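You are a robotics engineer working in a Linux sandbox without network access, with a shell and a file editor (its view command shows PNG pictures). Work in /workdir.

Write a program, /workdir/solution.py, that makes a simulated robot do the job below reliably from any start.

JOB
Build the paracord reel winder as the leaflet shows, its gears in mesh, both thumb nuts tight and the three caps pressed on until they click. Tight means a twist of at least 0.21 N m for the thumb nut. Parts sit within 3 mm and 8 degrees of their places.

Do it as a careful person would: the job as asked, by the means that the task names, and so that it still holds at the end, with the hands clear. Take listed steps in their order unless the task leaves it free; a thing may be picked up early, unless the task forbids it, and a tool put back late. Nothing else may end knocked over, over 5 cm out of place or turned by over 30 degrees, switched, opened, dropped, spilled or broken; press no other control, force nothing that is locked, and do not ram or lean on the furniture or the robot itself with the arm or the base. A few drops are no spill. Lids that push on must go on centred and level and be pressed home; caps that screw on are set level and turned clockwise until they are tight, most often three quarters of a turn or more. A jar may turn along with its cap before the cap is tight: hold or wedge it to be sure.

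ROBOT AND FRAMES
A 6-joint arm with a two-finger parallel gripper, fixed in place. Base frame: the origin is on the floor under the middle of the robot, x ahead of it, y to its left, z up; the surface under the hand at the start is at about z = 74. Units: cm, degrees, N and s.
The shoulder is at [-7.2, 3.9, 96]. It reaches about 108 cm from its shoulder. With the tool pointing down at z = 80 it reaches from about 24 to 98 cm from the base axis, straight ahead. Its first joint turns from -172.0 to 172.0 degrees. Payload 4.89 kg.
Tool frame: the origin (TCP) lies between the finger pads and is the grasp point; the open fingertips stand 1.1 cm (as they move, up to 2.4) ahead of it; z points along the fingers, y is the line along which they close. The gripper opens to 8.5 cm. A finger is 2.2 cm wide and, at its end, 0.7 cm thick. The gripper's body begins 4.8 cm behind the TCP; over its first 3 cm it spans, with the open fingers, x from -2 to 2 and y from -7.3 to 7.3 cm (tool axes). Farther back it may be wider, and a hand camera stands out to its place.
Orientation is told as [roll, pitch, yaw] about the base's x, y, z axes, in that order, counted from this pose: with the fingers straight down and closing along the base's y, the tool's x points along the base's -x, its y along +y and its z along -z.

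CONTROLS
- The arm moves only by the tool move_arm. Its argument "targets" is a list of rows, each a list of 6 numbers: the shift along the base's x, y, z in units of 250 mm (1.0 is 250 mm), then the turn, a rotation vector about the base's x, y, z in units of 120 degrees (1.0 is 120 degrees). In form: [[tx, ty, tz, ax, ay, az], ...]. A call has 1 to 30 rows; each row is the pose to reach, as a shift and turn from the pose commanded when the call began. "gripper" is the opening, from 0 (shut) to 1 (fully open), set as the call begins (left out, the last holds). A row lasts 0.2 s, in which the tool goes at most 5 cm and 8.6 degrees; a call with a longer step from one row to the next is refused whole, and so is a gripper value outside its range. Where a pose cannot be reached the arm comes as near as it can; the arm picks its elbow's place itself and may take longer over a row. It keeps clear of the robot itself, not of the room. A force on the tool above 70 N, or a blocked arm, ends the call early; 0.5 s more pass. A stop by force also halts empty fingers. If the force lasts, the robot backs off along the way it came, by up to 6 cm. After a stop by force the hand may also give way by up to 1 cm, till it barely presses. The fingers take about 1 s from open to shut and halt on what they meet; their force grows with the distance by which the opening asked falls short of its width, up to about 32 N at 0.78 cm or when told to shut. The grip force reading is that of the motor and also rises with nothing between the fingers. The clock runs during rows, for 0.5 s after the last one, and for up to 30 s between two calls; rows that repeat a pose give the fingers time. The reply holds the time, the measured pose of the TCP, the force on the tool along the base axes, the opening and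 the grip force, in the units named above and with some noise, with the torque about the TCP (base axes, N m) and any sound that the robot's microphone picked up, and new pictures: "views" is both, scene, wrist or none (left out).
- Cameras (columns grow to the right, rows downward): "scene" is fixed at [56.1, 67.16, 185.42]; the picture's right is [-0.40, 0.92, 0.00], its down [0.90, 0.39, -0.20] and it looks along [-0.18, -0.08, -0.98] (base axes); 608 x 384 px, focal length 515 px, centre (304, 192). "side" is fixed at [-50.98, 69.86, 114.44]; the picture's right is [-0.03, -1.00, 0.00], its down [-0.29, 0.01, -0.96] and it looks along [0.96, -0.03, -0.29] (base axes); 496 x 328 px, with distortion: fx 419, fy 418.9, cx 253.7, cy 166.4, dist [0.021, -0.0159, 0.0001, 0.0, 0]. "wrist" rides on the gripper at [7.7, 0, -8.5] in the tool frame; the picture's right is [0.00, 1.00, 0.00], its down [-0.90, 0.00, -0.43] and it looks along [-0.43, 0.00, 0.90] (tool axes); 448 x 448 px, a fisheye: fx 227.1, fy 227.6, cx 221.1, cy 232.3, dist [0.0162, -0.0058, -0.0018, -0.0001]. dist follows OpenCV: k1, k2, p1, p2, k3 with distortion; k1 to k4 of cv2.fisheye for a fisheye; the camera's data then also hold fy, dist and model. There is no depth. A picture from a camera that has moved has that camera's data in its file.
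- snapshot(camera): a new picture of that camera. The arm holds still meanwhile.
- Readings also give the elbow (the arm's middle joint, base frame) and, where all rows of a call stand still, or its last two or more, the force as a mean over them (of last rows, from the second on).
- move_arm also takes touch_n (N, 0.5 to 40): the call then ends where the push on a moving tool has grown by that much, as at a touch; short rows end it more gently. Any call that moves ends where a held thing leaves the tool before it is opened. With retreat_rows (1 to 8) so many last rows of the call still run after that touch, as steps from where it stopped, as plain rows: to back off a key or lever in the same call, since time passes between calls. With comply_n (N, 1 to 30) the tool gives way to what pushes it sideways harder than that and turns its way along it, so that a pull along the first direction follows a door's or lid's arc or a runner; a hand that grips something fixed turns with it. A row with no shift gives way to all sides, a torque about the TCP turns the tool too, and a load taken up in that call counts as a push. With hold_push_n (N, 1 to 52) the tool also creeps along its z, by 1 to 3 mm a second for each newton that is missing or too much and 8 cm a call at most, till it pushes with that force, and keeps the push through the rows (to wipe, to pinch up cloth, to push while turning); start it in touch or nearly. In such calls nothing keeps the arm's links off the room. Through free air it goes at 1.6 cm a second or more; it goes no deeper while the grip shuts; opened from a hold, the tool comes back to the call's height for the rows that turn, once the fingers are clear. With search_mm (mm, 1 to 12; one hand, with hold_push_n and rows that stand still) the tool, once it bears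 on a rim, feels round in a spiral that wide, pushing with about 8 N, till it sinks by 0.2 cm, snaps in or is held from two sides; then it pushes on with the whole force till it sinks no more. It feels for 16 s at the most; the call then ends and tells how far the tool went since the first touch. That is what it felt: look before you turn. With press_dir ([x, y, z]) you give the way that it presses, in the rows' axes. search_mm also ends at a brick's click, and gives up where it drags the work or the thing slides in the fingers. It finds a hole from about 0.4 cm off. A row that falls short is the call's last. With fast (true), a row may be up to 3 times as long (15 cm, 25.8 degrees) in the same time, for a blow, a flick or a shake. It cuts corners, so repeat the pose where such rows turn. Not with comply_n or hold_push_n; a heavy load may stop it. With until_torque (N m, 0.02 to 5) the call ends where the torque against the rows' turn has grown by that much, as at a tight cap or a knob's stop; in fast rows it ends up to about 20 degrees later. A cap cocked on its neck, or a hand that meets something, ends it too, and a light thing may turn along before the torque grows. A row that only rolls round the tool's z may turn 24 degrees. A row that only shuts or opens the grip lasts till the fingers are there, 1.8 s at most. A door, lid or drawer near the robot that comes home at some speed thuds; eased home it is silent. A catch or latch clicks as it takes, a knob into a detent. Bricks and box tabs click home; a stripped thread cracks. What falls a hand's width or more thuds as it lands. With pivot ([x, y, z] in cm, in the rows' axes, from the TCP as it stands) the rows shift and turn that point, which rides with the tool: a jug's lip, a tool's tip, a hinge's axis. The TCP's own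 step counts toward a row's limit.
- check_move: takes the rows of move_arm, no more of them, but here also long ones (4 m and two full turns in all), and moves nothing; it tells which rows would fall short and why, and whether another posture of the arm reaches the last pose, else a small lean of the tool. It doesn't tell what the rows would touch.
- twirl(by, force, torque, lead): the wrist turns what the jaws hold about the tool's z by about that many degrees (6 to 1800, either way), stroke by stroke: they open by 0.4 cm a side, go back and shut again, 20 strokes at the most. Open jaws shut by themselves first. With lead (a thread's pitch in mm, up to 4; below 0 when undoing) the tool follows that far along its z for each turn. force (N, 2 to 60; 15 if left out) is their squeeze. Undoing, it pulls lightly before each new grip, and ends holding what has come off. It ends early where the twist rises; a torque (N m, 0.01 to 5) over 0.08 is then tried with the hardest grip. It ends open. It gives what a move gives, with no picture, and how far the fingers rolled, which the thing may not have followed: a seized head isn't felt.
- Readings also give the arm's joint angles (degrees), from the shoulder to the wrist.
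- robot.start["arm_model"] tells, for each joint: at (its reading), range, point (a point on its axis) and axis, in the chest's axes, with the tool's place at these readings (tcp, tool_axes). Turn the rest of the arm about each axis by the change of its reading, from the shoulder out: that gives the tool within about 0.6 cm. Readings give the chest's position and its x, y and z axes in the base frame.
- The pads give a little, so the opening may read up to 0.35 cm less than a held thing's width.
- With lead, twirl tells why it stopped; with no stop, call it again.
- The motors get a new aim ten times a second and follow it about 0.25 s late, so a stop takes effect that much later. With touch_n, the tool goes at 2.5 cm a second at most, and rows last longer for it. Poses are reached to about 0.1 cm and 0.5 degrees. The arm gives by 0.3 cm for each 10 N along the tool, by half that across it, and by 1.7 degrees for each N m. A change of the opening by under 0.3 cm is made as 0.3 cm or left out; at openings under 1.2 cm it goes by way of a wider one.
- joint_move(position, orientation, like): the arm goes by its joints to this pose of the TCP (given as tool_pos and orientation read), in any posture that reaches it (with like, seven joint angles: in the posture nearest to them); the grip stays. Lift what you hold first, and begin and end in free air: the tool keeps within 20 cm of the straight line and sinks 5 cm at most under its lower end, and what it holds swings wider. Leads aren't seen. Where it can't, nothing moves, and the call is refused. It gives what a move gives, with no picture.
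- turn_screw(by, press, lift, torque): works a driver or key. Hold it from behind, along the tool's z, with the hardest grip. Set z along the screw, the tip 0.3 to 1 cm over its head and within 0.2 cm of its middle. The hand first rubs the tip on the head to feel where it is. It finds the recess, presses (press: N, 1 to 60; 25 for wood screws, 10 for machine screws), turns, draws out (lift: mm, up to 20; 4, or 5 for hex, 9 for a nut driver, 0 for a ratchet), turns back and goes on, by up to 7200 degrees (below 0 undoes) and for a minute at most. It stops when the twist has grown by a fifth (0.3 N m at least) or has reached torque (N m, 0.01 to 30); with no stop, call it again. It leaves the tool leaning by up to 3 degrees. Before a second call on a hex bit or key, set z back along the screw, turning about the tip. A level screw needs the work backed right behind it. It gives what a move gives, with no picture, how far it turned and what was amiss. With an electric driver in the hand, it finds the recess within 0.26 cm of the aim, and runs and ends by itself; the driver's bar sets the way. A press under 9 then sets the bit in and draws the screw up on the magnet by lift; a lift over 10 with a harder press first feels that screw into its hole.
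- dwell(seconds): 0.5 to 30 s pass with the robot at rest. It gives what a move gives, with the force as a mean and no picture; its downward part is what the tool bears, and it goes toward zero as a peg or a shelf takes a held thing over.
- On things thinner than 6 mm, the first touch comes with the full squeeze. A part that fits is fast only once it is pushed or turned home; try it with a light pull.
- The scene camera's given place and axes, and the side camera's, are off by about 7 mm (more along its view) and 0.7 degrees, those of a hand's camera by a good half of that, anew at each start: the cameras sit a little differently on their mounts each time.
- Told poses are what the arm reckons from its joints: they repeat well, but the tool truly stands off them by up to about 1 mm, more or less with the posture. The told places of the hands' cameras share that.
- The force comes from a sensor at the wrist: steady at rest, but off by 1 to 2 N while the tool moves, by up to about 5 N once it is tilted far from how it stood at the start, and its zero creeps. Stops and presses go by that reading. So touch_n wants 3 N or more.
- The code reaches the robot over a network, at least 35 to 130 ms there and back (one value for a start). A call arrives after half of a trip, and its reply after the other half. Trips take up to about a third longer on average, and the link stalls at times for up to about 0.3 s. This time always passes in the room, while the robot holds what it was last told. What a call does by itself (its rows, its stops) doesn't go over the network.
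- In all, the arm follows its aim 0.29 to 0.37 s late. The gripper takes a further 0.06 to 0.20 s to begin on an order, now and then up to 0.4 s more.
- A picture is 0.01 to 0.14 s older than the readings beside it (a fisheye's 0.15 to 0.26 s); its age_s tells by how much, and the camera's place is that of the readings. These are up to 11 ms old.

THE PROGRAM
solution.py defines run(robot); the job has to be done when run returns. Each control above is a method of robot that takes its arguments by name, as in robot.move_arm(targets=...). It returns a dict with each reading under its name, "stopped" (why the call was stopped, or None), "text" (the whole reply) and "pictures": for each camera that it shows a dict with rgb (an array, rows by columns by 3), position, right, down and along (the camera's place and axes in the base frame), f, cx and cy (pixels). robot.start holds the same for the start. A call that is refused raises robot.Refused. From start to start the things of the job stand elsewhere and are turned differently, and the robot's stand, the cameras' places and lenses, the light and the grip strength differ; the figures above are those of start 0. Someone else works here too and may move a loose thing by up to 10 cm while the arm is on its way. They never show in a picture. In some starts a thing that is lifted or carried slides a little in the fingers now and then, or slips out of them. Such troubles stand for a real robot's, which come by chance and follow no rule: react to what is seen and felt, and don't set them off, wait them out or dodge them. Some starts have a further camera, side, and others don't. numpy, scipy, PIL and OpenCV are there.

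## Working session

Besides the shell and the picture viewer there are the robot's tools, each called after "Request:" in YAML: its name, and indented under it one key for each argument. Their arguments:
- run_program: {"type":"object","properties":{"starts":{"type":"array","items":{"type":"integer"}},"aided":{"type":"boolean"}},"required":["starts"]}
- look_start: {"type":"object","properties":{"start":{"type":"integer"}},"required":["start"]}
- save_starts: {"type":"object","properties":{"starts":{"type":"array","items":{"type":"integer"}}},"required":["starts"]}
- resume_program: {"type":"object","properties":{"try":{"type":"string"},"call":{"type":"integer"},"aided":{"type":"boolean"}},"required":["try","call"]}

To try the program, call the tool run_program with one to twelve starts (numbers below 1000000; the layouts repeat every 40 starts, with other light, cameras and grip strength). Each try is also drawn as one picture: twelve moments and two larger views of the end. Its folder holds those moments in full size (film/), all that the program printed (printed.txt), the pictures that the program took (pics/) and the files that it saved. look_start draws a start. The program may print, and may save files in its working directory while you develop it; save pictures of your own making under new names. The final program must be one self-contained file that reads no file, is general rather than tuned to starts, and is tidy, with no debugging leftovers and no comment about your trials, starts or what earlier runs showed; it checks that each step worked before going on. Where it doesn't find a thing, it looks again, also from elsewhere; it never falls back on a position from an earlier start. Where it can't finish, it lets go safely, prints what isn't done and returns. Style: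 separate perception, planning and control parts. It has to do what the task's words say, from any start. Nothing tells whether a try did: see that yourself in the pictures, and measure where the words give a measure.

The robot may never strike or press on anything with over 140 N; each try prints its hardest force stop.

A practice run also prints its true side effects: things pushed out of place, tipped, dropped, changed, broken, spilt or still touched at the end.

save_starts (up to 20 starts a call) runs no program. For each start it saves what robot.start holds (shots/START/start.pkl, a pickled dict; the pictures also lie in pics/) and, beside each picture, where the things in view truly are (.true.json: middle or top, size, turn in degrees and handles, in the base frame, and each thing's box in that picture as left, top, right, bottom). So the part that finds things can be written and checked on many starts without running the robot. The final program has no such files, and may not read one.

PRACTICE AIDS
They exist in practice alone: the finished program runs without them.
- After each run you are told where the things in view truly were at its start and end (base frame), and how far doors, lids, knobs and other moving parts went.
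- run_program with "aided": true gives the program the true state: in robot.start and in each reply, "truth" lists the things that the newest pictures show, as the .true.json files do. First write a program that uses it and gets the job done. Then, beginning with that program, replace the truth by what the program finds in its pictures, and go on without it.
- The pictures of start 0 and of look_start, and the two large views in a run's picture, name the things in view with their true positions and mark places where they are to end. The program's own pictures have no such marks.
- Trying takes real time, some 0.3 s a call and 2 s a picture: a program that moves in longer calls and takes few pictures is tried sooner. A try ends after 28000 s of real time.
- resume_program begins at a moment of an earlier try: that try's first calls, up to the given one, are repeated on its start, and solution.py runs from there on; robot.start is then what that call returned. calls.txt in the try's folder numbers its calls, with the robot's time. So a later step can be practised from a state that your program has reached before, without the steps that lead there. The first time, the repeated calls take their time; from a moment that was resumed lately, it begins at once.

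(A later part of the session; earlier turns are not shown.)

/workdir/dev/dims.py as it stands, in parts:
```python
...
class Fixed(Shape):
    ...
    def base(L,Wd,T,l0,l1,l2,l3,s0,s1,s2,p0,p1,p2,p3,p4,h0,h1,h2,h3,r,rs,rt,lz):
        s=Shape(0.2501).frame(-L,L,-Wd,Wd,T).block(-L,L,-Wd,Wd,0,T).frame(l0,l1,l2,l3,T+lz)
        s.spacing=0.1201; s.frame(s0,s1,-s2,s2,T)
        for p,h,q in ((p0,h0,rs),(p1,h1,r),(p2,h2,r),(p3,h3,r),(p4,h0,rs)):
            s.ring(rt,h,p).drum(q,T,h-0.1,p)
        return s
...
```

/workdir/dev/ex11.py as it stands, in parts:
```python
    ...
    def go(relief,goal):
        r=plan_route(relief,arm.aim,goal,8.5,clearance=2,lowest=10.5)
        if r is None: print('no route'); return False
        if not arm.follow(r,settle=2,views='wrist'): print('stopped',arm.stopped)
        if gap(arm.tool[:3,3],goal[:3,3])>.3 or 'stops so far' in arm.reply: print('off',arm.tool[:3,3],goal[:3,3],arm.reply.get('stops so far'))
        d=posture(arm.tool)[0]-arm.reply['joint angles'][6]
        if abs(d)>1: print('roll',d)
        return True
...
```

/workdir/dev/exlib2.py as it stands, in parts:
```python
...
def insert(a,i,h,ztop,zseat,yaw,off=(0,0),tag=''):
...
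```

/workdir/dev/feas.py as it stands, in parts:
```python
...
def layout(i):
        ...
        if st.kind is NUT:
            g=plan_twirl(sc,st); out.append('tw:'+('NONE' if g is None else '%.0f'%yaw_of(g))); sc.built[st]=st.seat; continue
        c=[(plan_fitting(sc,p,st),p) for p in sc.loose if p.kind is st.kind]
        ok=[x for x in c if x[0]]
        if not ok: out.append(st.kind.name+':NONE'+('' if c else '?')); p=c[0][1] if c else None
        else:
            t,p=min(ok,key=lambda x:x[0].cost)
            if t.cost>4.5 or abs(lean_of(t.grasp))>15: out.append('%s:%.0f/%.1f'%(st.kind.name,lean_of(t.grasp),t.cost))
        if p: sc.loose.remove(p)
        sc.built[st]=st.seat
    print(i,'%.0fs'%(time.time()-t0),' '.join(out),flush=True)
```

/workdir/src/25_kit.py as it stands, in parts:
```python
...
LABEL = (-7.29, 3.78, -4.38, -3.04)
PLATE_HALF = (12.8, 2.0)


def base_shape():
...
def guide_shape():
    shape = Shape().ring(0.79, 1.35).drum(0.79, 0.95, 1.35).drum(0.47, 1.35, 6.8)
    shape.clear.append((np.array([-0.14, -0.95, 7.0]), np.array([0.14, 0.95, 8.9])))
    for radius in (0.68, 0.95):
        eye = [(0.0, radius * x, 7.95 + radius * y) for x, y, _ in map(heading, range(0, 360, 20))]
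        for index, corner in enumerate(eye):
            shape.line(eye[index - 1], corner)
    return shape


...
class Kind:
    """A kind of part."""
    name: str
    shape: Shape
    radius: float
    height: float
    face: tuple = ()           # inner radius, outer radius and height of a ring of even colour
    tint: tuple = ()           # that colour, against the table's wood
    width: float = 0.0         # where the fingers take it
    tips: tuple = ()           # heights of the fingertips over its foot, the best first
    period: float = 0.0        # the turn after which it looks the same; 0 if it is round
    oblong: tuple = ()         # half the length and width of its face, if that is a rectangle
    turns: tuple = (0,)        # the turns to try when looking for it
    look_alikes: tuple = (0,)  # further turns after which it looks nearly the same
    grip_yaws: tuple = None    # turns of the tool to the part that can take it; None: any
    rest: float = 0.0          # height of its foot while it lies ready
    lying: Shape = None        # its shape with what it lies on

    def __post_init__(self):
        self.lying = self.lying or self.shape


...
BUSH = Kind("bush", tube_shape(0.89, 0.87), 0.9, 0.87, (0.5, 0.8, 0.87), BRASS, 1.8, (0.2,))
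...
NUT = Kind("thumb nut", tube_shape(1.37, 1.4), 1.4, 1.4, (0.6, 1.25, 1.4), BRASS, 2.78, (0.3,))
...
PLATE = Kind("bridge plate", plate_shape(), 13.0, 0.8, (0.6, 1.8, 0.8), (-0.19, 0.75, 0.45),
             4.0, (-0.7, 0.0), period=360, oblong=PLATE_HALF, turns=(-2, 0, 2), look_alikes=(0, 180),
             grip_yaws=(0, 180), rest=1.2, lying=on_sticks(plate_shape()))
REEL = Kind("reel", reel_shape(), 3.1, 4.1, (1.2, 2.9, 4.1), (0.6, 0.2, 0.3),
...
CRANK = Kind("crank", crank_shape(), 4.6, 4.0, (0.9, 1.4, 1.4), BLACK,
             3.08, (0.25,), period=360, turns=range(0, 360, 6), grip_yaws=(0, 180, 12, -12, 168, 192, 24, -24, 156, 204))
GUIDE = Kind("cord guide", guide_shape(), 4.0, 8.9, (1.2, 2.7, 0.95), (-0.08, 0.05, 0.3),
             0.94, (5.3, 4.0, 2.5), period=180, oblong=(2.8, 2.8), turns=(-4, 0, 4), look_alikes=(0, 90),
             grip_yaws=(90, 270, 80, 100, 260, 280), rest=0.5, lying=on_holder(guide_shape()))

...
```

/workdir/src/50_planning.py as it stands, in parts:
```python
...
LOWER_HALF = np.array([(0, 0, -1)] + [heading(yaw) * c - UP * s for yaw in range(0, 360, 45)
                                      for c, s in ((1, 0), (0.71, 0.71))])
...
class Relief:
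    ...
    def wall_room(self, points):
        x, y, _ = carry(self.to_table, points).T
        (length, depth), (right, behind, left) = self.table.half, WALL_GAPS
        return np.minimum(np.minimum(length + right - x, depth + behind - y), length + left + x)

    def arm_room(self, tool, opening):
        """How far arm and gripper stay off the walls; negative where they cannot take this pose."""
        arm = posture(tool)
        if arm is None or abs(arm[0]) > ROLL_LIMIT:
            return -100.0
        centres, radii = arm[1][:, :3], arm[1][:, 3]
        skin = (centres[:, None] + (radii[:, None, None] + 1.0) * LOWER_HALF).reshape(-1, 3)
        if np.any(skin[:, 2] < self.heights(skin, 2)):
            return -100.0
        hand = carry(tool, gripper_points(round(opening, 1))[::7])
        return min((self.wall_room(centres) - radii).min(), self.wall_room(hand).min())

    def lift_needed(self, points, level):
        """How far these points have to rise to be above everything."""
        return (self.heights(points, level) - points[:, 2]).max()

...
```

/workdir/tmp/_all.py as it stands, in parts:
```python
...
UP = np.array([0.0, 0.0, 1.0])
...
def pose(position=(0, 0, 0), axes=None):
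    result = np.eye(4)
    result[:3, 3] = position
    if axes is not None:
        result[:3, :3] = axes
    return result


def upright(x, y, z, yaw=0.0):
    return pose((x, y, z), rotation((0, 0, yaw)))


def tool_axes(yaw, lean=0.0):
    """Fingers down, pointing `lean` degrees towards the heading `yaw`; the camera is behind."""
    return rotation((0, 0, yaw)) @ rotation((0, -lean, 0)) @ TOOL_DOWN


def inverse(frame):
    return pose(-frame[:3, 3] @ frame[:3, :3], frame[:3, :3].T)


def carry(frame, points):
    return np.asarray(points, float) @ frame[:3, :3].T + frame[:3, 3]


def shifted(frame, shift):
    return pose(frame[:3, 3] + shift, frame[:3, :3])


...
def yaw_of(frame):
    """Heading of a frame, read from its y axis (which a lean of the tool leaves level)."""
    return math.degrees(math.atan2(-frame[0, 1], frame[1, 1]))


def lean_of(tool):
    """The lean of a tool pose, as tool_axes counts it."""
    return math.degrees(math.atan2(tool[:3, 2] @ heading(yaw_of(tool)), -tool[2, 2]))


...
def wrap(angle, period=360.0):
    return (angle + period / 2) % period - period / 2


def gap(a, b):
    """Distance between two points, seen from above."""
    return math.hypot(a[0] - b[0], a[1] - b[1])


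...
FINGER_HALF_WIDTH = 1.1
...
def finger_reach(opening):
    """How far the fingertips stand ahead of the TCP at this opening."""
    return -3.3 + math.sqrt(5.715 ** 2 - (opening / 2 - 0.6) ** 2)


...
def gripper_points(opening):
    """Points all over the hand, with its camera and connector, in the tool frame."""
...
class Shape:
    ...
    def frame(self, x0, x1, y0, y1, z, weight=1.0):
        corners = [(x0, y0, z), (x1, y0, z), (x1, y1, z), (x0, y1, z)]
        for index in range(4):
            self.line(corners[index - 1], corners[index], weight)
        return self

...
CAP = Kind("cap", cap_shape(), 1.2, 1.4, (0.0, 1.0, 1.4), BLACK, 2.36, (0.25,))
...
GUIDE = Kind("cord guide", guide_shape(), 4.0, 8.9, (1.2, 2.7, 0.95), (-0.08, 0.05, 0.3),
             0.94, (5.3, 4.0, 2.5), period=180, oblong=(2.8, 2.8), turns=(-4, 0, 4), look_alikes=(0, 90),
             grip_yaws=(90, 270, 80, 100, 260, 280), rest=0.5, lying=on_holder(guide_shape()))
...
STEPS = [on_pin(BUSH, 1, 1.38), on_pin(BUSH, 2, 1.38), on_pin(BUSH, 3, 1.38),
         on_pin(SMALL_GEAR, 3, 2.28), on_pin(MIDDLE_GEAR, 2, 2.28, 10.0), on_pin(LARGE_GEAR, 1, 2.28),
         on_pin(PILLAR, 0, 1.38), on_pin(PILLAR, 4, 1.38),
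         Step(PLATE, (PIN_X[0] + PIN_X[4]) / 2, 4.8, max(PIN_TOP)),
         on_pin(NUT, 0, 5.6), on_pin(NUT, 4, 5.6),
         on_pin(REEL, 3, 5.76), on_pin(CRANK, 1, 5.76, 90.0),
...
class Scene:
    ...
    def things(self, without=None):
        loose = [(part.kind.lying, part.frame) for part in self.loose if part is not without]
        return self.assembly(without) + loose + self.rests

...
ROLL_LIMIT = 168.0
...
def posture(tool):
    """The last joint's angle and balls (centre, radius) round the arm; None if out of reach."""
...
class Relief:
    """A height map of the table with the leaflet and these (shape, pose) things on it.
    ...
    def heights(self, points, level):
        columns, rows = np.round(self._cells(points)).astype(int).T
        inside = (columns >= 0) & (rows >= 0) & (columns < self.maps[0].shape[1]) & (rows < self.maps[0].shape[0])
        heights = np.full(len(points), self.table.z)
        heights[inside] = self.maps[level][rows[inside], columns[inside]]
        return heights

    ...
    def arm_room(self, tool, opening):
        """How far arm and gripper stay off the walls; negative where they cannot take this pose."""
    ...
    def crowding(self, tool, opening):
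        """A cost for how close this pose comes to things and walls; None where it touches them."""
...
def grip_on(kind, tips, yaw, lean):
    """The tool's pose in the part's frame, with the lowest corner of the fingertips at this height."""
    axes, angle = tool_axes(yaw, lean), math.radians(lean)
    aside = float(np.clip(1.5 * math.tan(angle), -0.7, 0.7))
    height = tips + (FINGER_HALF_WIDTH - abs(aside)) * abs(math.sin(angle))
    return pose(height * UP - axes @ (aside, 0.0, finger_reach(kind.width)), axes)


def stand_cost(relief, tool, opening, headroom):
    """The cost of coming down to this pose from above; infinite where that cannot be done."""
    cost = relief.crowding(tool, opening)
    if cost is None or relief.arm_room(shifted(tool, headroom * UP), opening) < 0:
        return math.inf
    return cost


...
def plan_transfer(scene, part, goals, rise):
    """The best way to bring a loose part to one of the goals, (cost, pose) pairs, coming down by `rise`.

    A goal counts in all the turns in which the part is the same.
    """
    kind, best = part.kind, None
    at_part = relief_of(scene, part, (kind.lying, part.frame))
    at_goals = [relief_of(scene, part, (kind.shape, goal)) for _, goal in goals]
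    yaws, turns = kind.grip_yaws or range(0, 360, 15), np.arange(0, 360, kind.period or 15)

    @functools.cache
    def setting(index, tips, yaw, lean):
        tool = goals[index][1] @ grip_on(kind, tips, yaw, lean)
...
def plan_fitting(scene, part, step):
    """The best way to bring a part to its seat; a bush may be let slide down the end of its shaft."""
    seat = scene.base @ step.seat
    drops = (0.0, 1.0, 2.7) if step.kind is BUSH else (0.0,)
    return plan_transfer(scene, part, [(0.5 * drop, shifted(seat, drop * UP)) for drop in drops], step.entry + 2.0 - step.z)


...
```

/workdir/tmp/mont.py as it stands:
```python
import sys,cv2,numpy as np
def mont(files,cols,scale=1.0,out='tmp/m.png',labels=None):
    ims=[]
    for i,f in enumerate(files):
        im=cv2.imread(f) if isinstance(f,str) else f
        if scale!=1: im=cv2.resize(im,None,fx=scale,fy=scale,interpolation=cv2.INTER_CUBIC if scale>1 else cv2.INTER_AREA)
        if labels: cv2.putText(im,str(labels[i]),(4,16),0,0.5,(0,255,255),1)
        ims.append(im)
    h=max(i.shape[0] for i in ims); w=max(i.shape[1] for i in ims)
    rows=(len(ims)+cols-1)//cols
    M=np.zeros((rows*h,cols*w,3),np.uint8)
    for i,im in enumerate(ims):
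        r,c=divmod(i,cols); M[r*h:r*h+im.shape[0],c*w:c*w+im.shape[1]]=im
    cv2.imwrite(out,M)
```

```bash
cd /workdir && cat > src/55_grasps.py <<'E'
# ----------------------------------------------------------------------------------------------
# Planning: how to take a part and set it in its place
# ----------------------------------------------------------------------------------------------

MOST_LEAN = 55
HEADROOM = 7.0       # free height that a grasp needs above it, for looking and lifting


@dataclass
class Transfer:
    """One way to move a part: the tool's pose and opening round it, and its pose where it is let go."""
    cost: float
    grasp: np.ndarray
    opening: float
    goal: np.ndarray


def relief_of(scene, without=None, snug=None):
    return Relief(scene.table, scene.leaflet, scene.things(without), snug)


@functools.cache
def grip_on(kind, tips, yaw, lean):
    """The tool's pose in the part's frame, with the lowest corner of the fingertips at this height."""
    axes, angle = tool_axes(yaw, lean), math.radians(lean)
    aside = float(np.clip(1.5 * math.tan(angle), -0.7, 0.7))
    height = tips + (FINGER_HALF_WIDTH - abs(aside)) * abs(math.sin(angle))
    return pose(height * UP - axes @ (aside, 0.0, finger_reach(kind.width)), axes)


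def closes_freely(kind, grip):
    """Whether the fingers, closing on a part, miss what sticks out from it."""
    points = carry(grip, np.vstack([gripper_points(round(kind.width + play, 1)) for play in (0.0, 0.5)]))
    return not any(np.all((points > np.subtract(low, 0.12)) & (points < np.add(high, 0.12)), 1).any() for low, high in kind.spurs)


def stand_cost(relief, tool, opening, headroom):
    """The cost of coming down to this pose from above; infinite where that cannot be done."""
    cost = relief.crowding(tool, opening)
    if cost is None or relief.arm_room(shifted(tool, headroom * UP), opening) < 0:
        return math.inf
    return cost


def release_opening(kind):
    return kind.width + 1.0


def plan_transfer(scene, part, goals, rise, fineness):
    """The best way to bring a loose part to one of the goals, (cost, pose) pairs, coming down by `rise`.

    A goal counts in all the turns in which the part is the same.  Angles are tried in steps of `fineness`.
    """
    kind, best = part.kind, Transfer(math.inf, None, 0.0, None)
    at_part = relief_of(scene, part, (kind.lying, part.frame))
    at_goals = [relief_of(scene, part, (kind.shape, goal)) for _, goal in goals]
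    yaws = (0, 180) if kind is PLATE else range(0, 360, fineness)
    leans = sorted(range(-MOST_LEAN + MOST_LEAN % fineness, MOST_LEAN + 1, fineness), key=abs)

    @functools.cache
    def setting(index, tips, yaw, lean):
        tool = goals[index][1] @ grip_on(kind, tips, yaw, lean)
        return goals[index][0] + stand_cost(at_goals[index], tool, release_opening(kind), rise)

    for lean, (rank, tips), (play, tight) in itertools.product(leans, enumerate(kind.tips), ((2.0, 0.0), (1.0, 1.0))):
        for yaw in yaws:
            taking, grip = abs(lean) / 8 + 0.4 * rank + tight, grip_on(kind, tips, yaw, lean)
            if taking < best.cost:
                taking += stand_cost(at_part, part.frame @ grip, kind.width + play, HEADROOM)
            if taking >= best.cost or not closes_freely(kind, grip):
                continue
            for index, turn in itertools.product(range(len(goals)), range(0, 360, kind.period or fineness)):
                goal = goals[index][1] @ upright(0, 0, 0, turn)
                cost = taking + abs(wrap(yaw_of(goal) - yaw_of(part.frame))) / 600
                if cost < best.cost:
                    cost += setting(index, tips, (yaw + turn) % 360, lean)
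                if cost < best.cost:
                    best = Transfer(cost, part.frame @ grip, kind.width + play, goal)
    return best if best.cost < math.inf else None


def plan_fitting(scene, part, step):
    """The best way to bring a part to its seat; a bush may be let slide down the end of its shaft."""
    seat = scene.base @ step.seat
    goals = [(0.5 * drop, shifted(seat, drop * UP)) for drop in ((0.0, 1.0, 2.7) if step.kind is BUSH else (0.0,))]
    rise = step.entry + 2.0 - step.z
    return plan_transfer(scene, part, goals, rise, 10) or plan_transfer(scene, part, goals, rise, 5)


def free_spots(scene, part):
    """The places on the table with the most room round them, as poses for this part."""
    cells = scene.table.cells(2.0, 8.0).reshape(-1, 3)
    relief = relief_of(scene, part)
    taken = scene.table.cells(1.0).reshape(-1, 3)
    taken = taken[relief.heights(taken, 1) > scene.table.z + 0.1]
    room = np.array([np.linalg.norm(taken - cell, axis=1).min() for cell in cells])
    merit, spots = np.minimum(room, 9.0) - 0.05 * np.linalg.norm(cells - scene.base[:3, 3], axis=1), []
    for index in np.argsort(-merit):
        spot = pose(cells[index])
        if room[index] > part.kind.radius + 1.5 and all(gap(cells[index], other[:3, 3]) > 8 for other in spots) \
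                and relief.arm_room(spot @ grip_on(part.kind, 2.0, 0, 0), 5.0) > 3.0:
            spots.append(spot)
    return spots[:3]


def plan_staging(scene, part):
    """A way to move a part to a free place, from where it can be taken in a better way."""
    goals = [(0.3 * rank, spot @ upright(0, 0, 0, yaw_of(part.frame) + turn)) for rank, spot in enumerate(free_spots(scene, part))
             for turn in (range(0, 360, 90) if part.kind is CRANK else (0,))]
    return plan_transfer(scene, part, goals, HEADROOM, 5) if goals and not part.kind.rest else None


def plan_twirl(scene, step):
    """The upright grip on a nut from which the hand has the most room for a quarter turn back."""
    seat = scene.base @ step.seat
    relief = relief_of(scene, step)
    costs = [stand_cost(relief, seat @ grip_on(NUT, NUT.tips[0], yaw, 0), NUT.width + 1.0, 5.0) for yaw in range(0, 360, 5)]
    swept = [np.roll(costs, 1 - index)[:21] for index in range(len(costs))]
    index = int(np.argmin([cost.max() + cost.mean() for cost in swept]))
    return grip_on(NUT, NUT.tips[0], 5 * index, 0) if np.isfinite(swept[index].max()) else None
E
python3 - <<'E'
p='/workdir/src/25_kit.py'; s=open(p).read()
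s=s.replace("    grip_yaws: tuple = None    # turns of the tool to the part that can take it; None: any\n","    spurs: tuple = ()          # blocks that stick out from it near where the fingers take it\n")
s=s.replace("             grip_yaws=(0, 180), rest=1.2,","             rest=1.2,")
s=s.replace(", grip_yaws=(0, 180, 12, -12, 168, 192, 24, -24, 156, 204))",",\n             spurs=(((-4.6, -0.8, 0), (-1.3, 0.8, 0.8)), ((-4.6, -0.9, 0), (-2.9, 0.9, 4.0))))")
s=s.replace("grip_yaws=(90, 270, 80, 100, 260, 280),","spurs=GUIDE_EYE,")
s=s.replace("    shape.clear.append((np.array([-0.14, -0.95, 7.0]), np.array([0.14, 0.95, 8.9])))\n","    shape.clear += GUIDE_EYE\n")
s=s.replace("PLATE_HALF = (12.8, 2.0)\n","PLATE_HALF = (12.8, 2.0)\nGUIDE_EYE = (((-0.14, -0.95, 7.0), (0.14, 0.95, 8.9)),)\n")
s=s.replace("0.94, (5.3, 4.0, 2.5),","0.94, (4.6, 5.3, 5.9, 3.2, 2.0),")
s=s.replace("period: float = 0.0 ","period: int = 0     ")
open(p,'w').write(s)
p='/workdir/dev/feas.py'; s=open(p).read()
s=s.replace("""        if not ok: out.append(st.kind.name+':NONE'+('' if c else '?')); p=c[0][1] if c else None
""","""        if not ok:
            p=c[0][1] if c else None; g=plan_staging(sc,p) if c else None
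            if g:
                p.frame=g.goal; t=plan_fitting(sc,p,st); out.append(st.kind.name+':staged %.0f/%.1f'%(lean_of(g.grasp),g.cost)+('' if t else ' NONE'))
            else: out.append(st.kind.name+':NONE'+('' if c else '?'))
""").replace("if t.cost>4.5 or abs(lean_of(t.grasp))>15:","if t.cost>6.5 or abs(lean_of(t.grasp))>30:").replace("out.append('tw:'+('NONE' if g is None else '%.0f'%yaw_of(g)));","out+=['tw:NONE']*(g is None);")
open(p,'w').write(s)
E
export OMP_NUM_THREADS=1; python3 dev/feas.py $(seq 0 19) > tmp/o1 & python3 dev/feas.py $(seq 20 39) > tmp/o2; wait; cat tmp/o1 tmp/o2
```

```text
0 17s cord guide:NONE
1 8s 
2 6s 
3 8s 
4 7s 
5 15s cap:30/6.6 cord guide:-45/9.8
6 9s bush:40/7.4
7 10s cap:30/5.5
8 9s 
9 7s cord guide:40/6.5
10 8s 
11 6s crank:20/7.0
12 5s 
13 7s 
14 6s 
15 7s cap:40/7.5
16 12s cap:NONE
17 9s 
18 7s 
19 9s cord guide:30/7.7
20 6s 
21 8s 
22 5s 
23 7s 
24 7s 
25 9s 
26 8s 
27 6s 
28 6s 
29 7s 
30 9s cord guide:-30/7.1
31 9s 
32 8s 
33 7s 
34 7s 
35 6s 
36 6s 
37 10s 
38 9s small gear:40/5.8 cord guide:30/7.5
39 8s 
```

```bash
cd /workdir && cat > tmp/t2.py <<'E'
import sys,time; sys.path.insert(0,'/workdir/dev')
from lib import *
from feas import layout
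def why(R,tool,o,head):
    if posture(tool) is None: return 'r'
    if abs(posture(tool)[0])>ROLL_LIMIT: return 'o'
    a=R.arm_room(tool,o)
    if a==-100: return 'L'
    if a<0: return 'w' if a<-1 else 'v'
    if R.crowding(tool,o) is None: return '#'
    if R.arm_room(shifted(tool,head*UP),o)<0: return 'h'
    return '.'
def table(R,k,fr,tips,head,leans=range(-55,56,5)):
    for lean in leans:
        print('%4d'%lean,''.join(why(R,fr@grip_on(k,tips,y,lean),k.width+1,head) if closes_freely(k,grip_on(k,tips,y,lean)) else ' ' for y in range(0,360,5)))
sc=layout(0); g=[p for p in sc.loose if p.kind is GUIDE][0]; sc.loose=[g]; sc.built={s:s.seat for s in STEPS[:-1]}
L=[-55,-45,-35,-25,25,35,45,55]
for tips in (5.9,3.2):
    print('pick',tips); table(relief_of(sc,g,(GUIDE.lying,g.frame)),GUIDE,g.frame,tips,7,L)
    seat=sc.base@STEPS[-1].seat; print('place'); table(relief_of(sc,g,(GUIDE.shape,seat)),GUIDE,seat,tips,3,L)
sc=layout(16); c=min([p for p in sc.loose if p.kind is CAP],key=lambda p:gap(carry(inverse(sc.table.frame),p.position),(27,17))); sc.loose=[p for p in sc.loose if p.kind is GUIDE or p is c]
print([carry(inverse(sc.leaflet),p.position) for p in sc.loose],yaw_of(c.frame)-yaw_of(sc.table.frame))
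table(relief_of(sc,c,(CAP.lying,c.frame)),CAP,c.frame@upright(0,0,0,yaw_of(sc.table.frame)-yaw_of(c.frame)),.25,7,range(-40,41,10))
E
python3 tmp/t2.py
```

```text
pick 5.9
 -55                 rrrrr                               wwwww               
 -45                 rrrrr                               wwwww               
 -35                 rrrrr                               wwwww               
 -25                 rwwww                               wwwww               
  25                 wwwww                               rwwww               
  35                 wwwww                               rrrrr               
  45                 wwwww                               rrrrr               
  55                 wwwww                               rrrrr               
place
 -55                 rrrrr                               oooo.               
 -45                 LLLLL                               ooo..               
 -35                 .....                               ooo..               
 -25                 .....                               ooo..               
  25                 .....                               oooo.               
  35                 .....                               oooo.               
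  45                 .....                               ooooo               
  55                 .....                               rrrrr               
pick 3.2
 -55 rrrrrrrrrrrrrrrrrrrrrrrrrrrrLLLLLL###########oooooowwwwwwwwwwwwwwwwwwwww
 -45 wwrrrrrrrr      rrrrr      LLLLL##############      wwwww      wwwwwwwww
 -35                 rrrrr                               wwwww               
 -25                 wwwww                               wwwww               
  25                 wwwww                               wwwww               
  35                 wwwww                               rrrrr               
  45 ##########      wwwww      wwwwwwwwwwwrrrrrrrr      rrrrr      LLLLL####
  55 ##########.....wwwwwwwwwwwwwwwwwwwwwrrrrrrrrrrrrrrrrrrrrrrrrrrrrLLLLLL##
place
 -55 wwwwwwwv##LLLLrrrrrrrrrrLLLLL##LLLLLLLLLLL########oooooo####....#####vww
 -45 ##########      LLLLL      #######LLLLL#######      ooo##      #########
 -35                 #####                               ooo##               
 -25                 #####                               ooo##               
  25                 #####                               oooo#               
  35                 #####                               oooo#               
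  45 LLL#######      #####      ###################      ooooo      #######LL
  55 LLLLLL##################....#####vwwwwwwwwwv##LooorrrrrrrrrrLLLLL##LLLLL
[array([33.604, -0.627,  0.5  ]), array([26.216,  9.247,  0.   ])] 4.964016103253989
 -40 rrrrrrrrrrrrrrrrrrrrrrrrrrrrrrrrrrLLLLLLLLLLLLLLooooo#####vwwwwwwwwwwwwr
 -30 rrrrrrrrrrrrrrrrrrrrrrrrrrrrrrrrrLLLLLLLLLLLLLLLooooo######vvwwwwwwwwwww
 -20 wrrrrrrrrrrrrrrrrrrrrrrrrrrrrrrrLLLLLLLLLLLLLLLLoooooLL#######vvwwwwwwww
 -10 #####rrrrrrrrrrrrrrrrrrrrrrrLLLLLLLLLLLLLLLLLLLLoooooLLLL###############
   0 LLLLLLLLLLLLLLLLLLLLLLLLLLLLLLLLLLLLLLLLLLLLLLLLoooooLLLLLLLLLLLLLLLLLLL
  10 LLLLLLLLLLLLLLLLLLLLL####################rrrrrrrrrrrrrrrrrrrrrrrLLLLLLLL
  20 LLLLLLLLLLLLLLLLLLL#######vvwwwwwwwwwrrrrrrrrrrrrrrrrrrrrrrrrrrrrrrrLLLL
  30 LLLLLLLLLLLLLLLL#######vvwwwwwwwwwwwrrrrrrrrrrrrrrrrrrrrrrrrrrrrrrrrrLLL
  40 LLLLLLLLLLLLLL########vwwwwwwwwwwwwrrrrrrrrrrrrrrrrrrrrrrrrrrrrrrrrrrrLL
```

```bash
cd /workdir && python3 - <<'E'
p='/workdir/src/55_grasps.py'; s=open(p).read()
s=s.replace('''    opening: float
    goal: np.ndarray
''','''    opening: float
    goal: np.ndarray
    release: float
''').replace("the tool's pose and opening round it, and its pose where it is let go.","the tool's pose and opening round it, its pose where it is let go, and the opening there.")
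a=s.index('def release_opening'); b=s.index('def plan_transfer'); s=s[:a]+s[b:]
s=s.replace("Transfer(math.inf, None, 0.0, None)","Transfer(math.inf, None, 0.0, None, 0.0)")
s=s.replace("        return goals[index][0] + stand_cost(at_goals[index], tool, release_opening(kind), rise)\n",
"        return min((goals[index][0] + stand_cost(at_goals[index], tool, kind.width + play, rise), kind.width + play)\n                   for play in ((1.0, 2.0) if kind is GUIDE else (1.0,)))\n")
s=s.replace('''                if cost < best.cost:
                    cost += setting(index, tips, (yaw + turn) % 360, lean)
                if cost < best.cost:
                    best = Transfer(cost, part.frame @ grip, kind.width + play, goal)
''','''                if cost < best.cost:
                    extra, release = setting(index, tips, (yaw + turn) % 360, lean)
                    if cost + extra < best.cost:
                        best = Transfer(cost + extra, part.frame @ grip, kind.width + play, goal, release)
''')
s=s.replace("MOST_LEAN = 55","MOST_LEAN = 65")
open(p,'w').write(s)
p='/workdir/src/50_planning.py'; s=open(p).read()
a=s.index('    def arm_room'); b=s.index('    def lift_needed')
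s=s[:a]+'''    def arm_room(self, tool, opening):
        """How far arm and hand stay off the walls and the arm off things; negative where it cannot take this pose."""
        arm = posture(tool)
        if arm is None or abs(arm[0]) > ROLL_LIMIT:
            return -100.0
        centres, radii = arm[1][:, :3], arm[1][:, 3]
        hand = carry(tool, gripper_points(round(opening, 1))[::7])
        room = min((self.wall_room(centres) - radii).min(), self.wall_room(hand).min())
        for level, margin, left in ((2, 1.5, 1.5), (1, 0.6, 0.5), (0, 0.2, -100.0)):
            if self.lift_needed((centres[:, None] + (radii[:, None, None] + margin) * LOWER_HALF).reshape(-1, 3), level) < 0:
                break
            room = min(room, left)
        return room

'''+s[b:]
open(p,'w').write(s)
p='/workdir/src/25_kit.py'; s=open(p).read()
s=s.replace("(4.6, 5.3, 5.9, 3.2, 2.0)","(4.6, 5.3, 5.9, 3.9, 3.2, 2.4)")
open(p,'w').write(s)
E
sed -i 's/^L=.*/L=[-65,-60,-55,-50,50,55,60,65]/; s/for tips in (5.9,3.2)/for tips in (4.6,3.2)/; s/k.width+1,head/k.width+(2 if k is GUIDE else 1),head/; s/range(-40,41,10)/list(range(-20,21,5))+[30,40,50]/' tmp/t2.py; python3 tmp/t2.py; python3 dev/feas.py 0 16 5
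```

```text
pick 4.6
 -65                 rrrrr                               wwwww               
 -60                 rrrrr                               wwwww               
 -55                 rrrrr                               wwwww               
 -50                 rrrrr                               wwwww               
  50                 wwwww                               rrrrr               
  55                 wwwww                               rrrrr               
  60                 wwwww                               rrrrr               
  65                 wwwww                               rrrrr               
place
 -65                 rrrrr                               oooo#               
 -60                 rrrrr                               oooo#               
 -55                 rrrrr                               oooo#               
 -50                 LLLLL                               ooo##               
  50                 #####                               ooooo               
  55                 #####                               rrrrr               
  60                 #####                               rrrrr               
  65                 #####                               rrrrr               
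pick 3.2
 -65 rrrrrrrrrrrrrrrrrrrrrrrrrrrrrLLLL##.LL.......ooooooowwwwwwwwwwwwwwwwwwwr
 -60 rrrrrrrrrrrrrrrrrrrrrrrrrrrrLLLLL#...........ooooooowwwwwwwwwwwwwwwwwwwr
 -55 rrrrrrrrrrrrrrrrrrrrrrrrrrrrLLLL##...........oooooowwwwwwwwwwwwwwwwwwwww
 -50 wrrrrrrrrrrrrrrrrrrrrrrrrrrLLLL##.............ooooowwwwwwwwwwwwwwwwwwwww
  50 ..............vwwwwwwwwwwwwwwwwwwwwwwrrrrrrrrrrrrrrrrrrrrrrrrrrLLLL####.
  55 ...............wwwwwwwwwwwwwwwwwwwwwrrrrrrrrrrrrrrrrrrrrrrrrrrrrLLLL####
  60 ...............wwwwwwwwwwwwwwwwwwwwrrrrrrrrrrrrrrrrrrrrrrrrrrrrrLLLLL###
  65 LL############vwwwwwwwwwwwwwwwwwwwwrrrrrrrrrrrrrrrrrrrrrrrrrrrrrrLLLL###
place
 -65 wwwwwwwwwvrrrrrrrrrrrrrrrrrLLL##LLLLLLLLL########ooooooo########...vwwww
 -60 wwwwwwwwv#LLrrrrrrrrrrrrrrLLL###LLLLLLLLL#########oooooo#########...vwww
 -55 wwwwwwwv###LLLrrrrrrrrrrLLL######LLLLLLL##########oooooo##########...vww
 -50 vwwwvvv#####LLLLLLLLLLLLLL########################ooooo############...vv
  50 ###############################...vvvwwwvvv#####ooooooooooLLLL##########
  55 LLLL##########################...vwwwwwwwwwv###ooorrrrrrrrrrLLL######LLL
  60 LLLLL########################...vwwwwwwwwwwwv#LorrrrrrrrrrrrrrLLL###LLLL
  65 LLLLL##########################vwwwwwwwwwwwwwvrrrrrrrrrrrrrrrrrLLL##LLLL
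[array([33.604, -0.627,  0.5  ]), array([26.216,  9.247,  0.   ])] 4.964016103253989
 -20 wrrrrrrrrrrrrrrrrrrrrrrrrrrrrrrrLLLLLLLLLLLLLLLLooooo#########vvwwwwwwww
 -15 wwrrrrrrrrrrrrrrrrrrrrrrrrrrrrrLLLLLLLLLLLLLLLLLooooo###########vvvvwwww
 -10 #####rrrrrrrrrrrrrrrrrrrrrrrLLLLLLLLLLLLLLLLLLLLooooo###################
  -5 ################LLLLLLLLLLLLLLLLLLLLLLLLLLLLLL##ooooo###################
   0 LLLLLLLLLLLLLLLLLLLLLLLLLLLLLLLLLLLLLLLLLLLLLLLLoooooLLLLLLLLLLLLLLLLLLL
   5 LLLLLLLLLL######################################oooooLLLLLLLLLLLLLLLLLLL
  10 LLLLLLLLLLLLL############################rrrrrrrrrrrrrrrrrrrrrrrLLLLLLLL
  15 LLLLLLLLLLLLLLL#############vvvvwwwwwwrrrrrrrrrrrrrrrrrrrrrrrrrrrrrLLLLL
  20 LLLLLLLLLLLLLL############vvwwwwwwwwwrrrrrrrrrrrrrrrrrrrrrrrrrrrrrrrLLLL
  30 LLLLLLLLLLL############vvwwwwwwwwwwwrrrrrrrrrrrrrrrrrrrrrrrrrrrrrrrrrLLL
  40 LLLLLLLLLL############vwwwwwwwwwwwwrrrrrrrrrrrrrrrrrrrrrrrrrrrrrrrrrrrLL
  50 LLLLLLLLL############vwwwLLwLLwwwwrrrrrrrrrrrrrrrrrrrrrrrrrrrrrrrrrrrrLL
0 11s cord guide:-40/8.4
16 17s cap:NONE
5 8s cap:30/6.6 cord guide:-40/9.1
```

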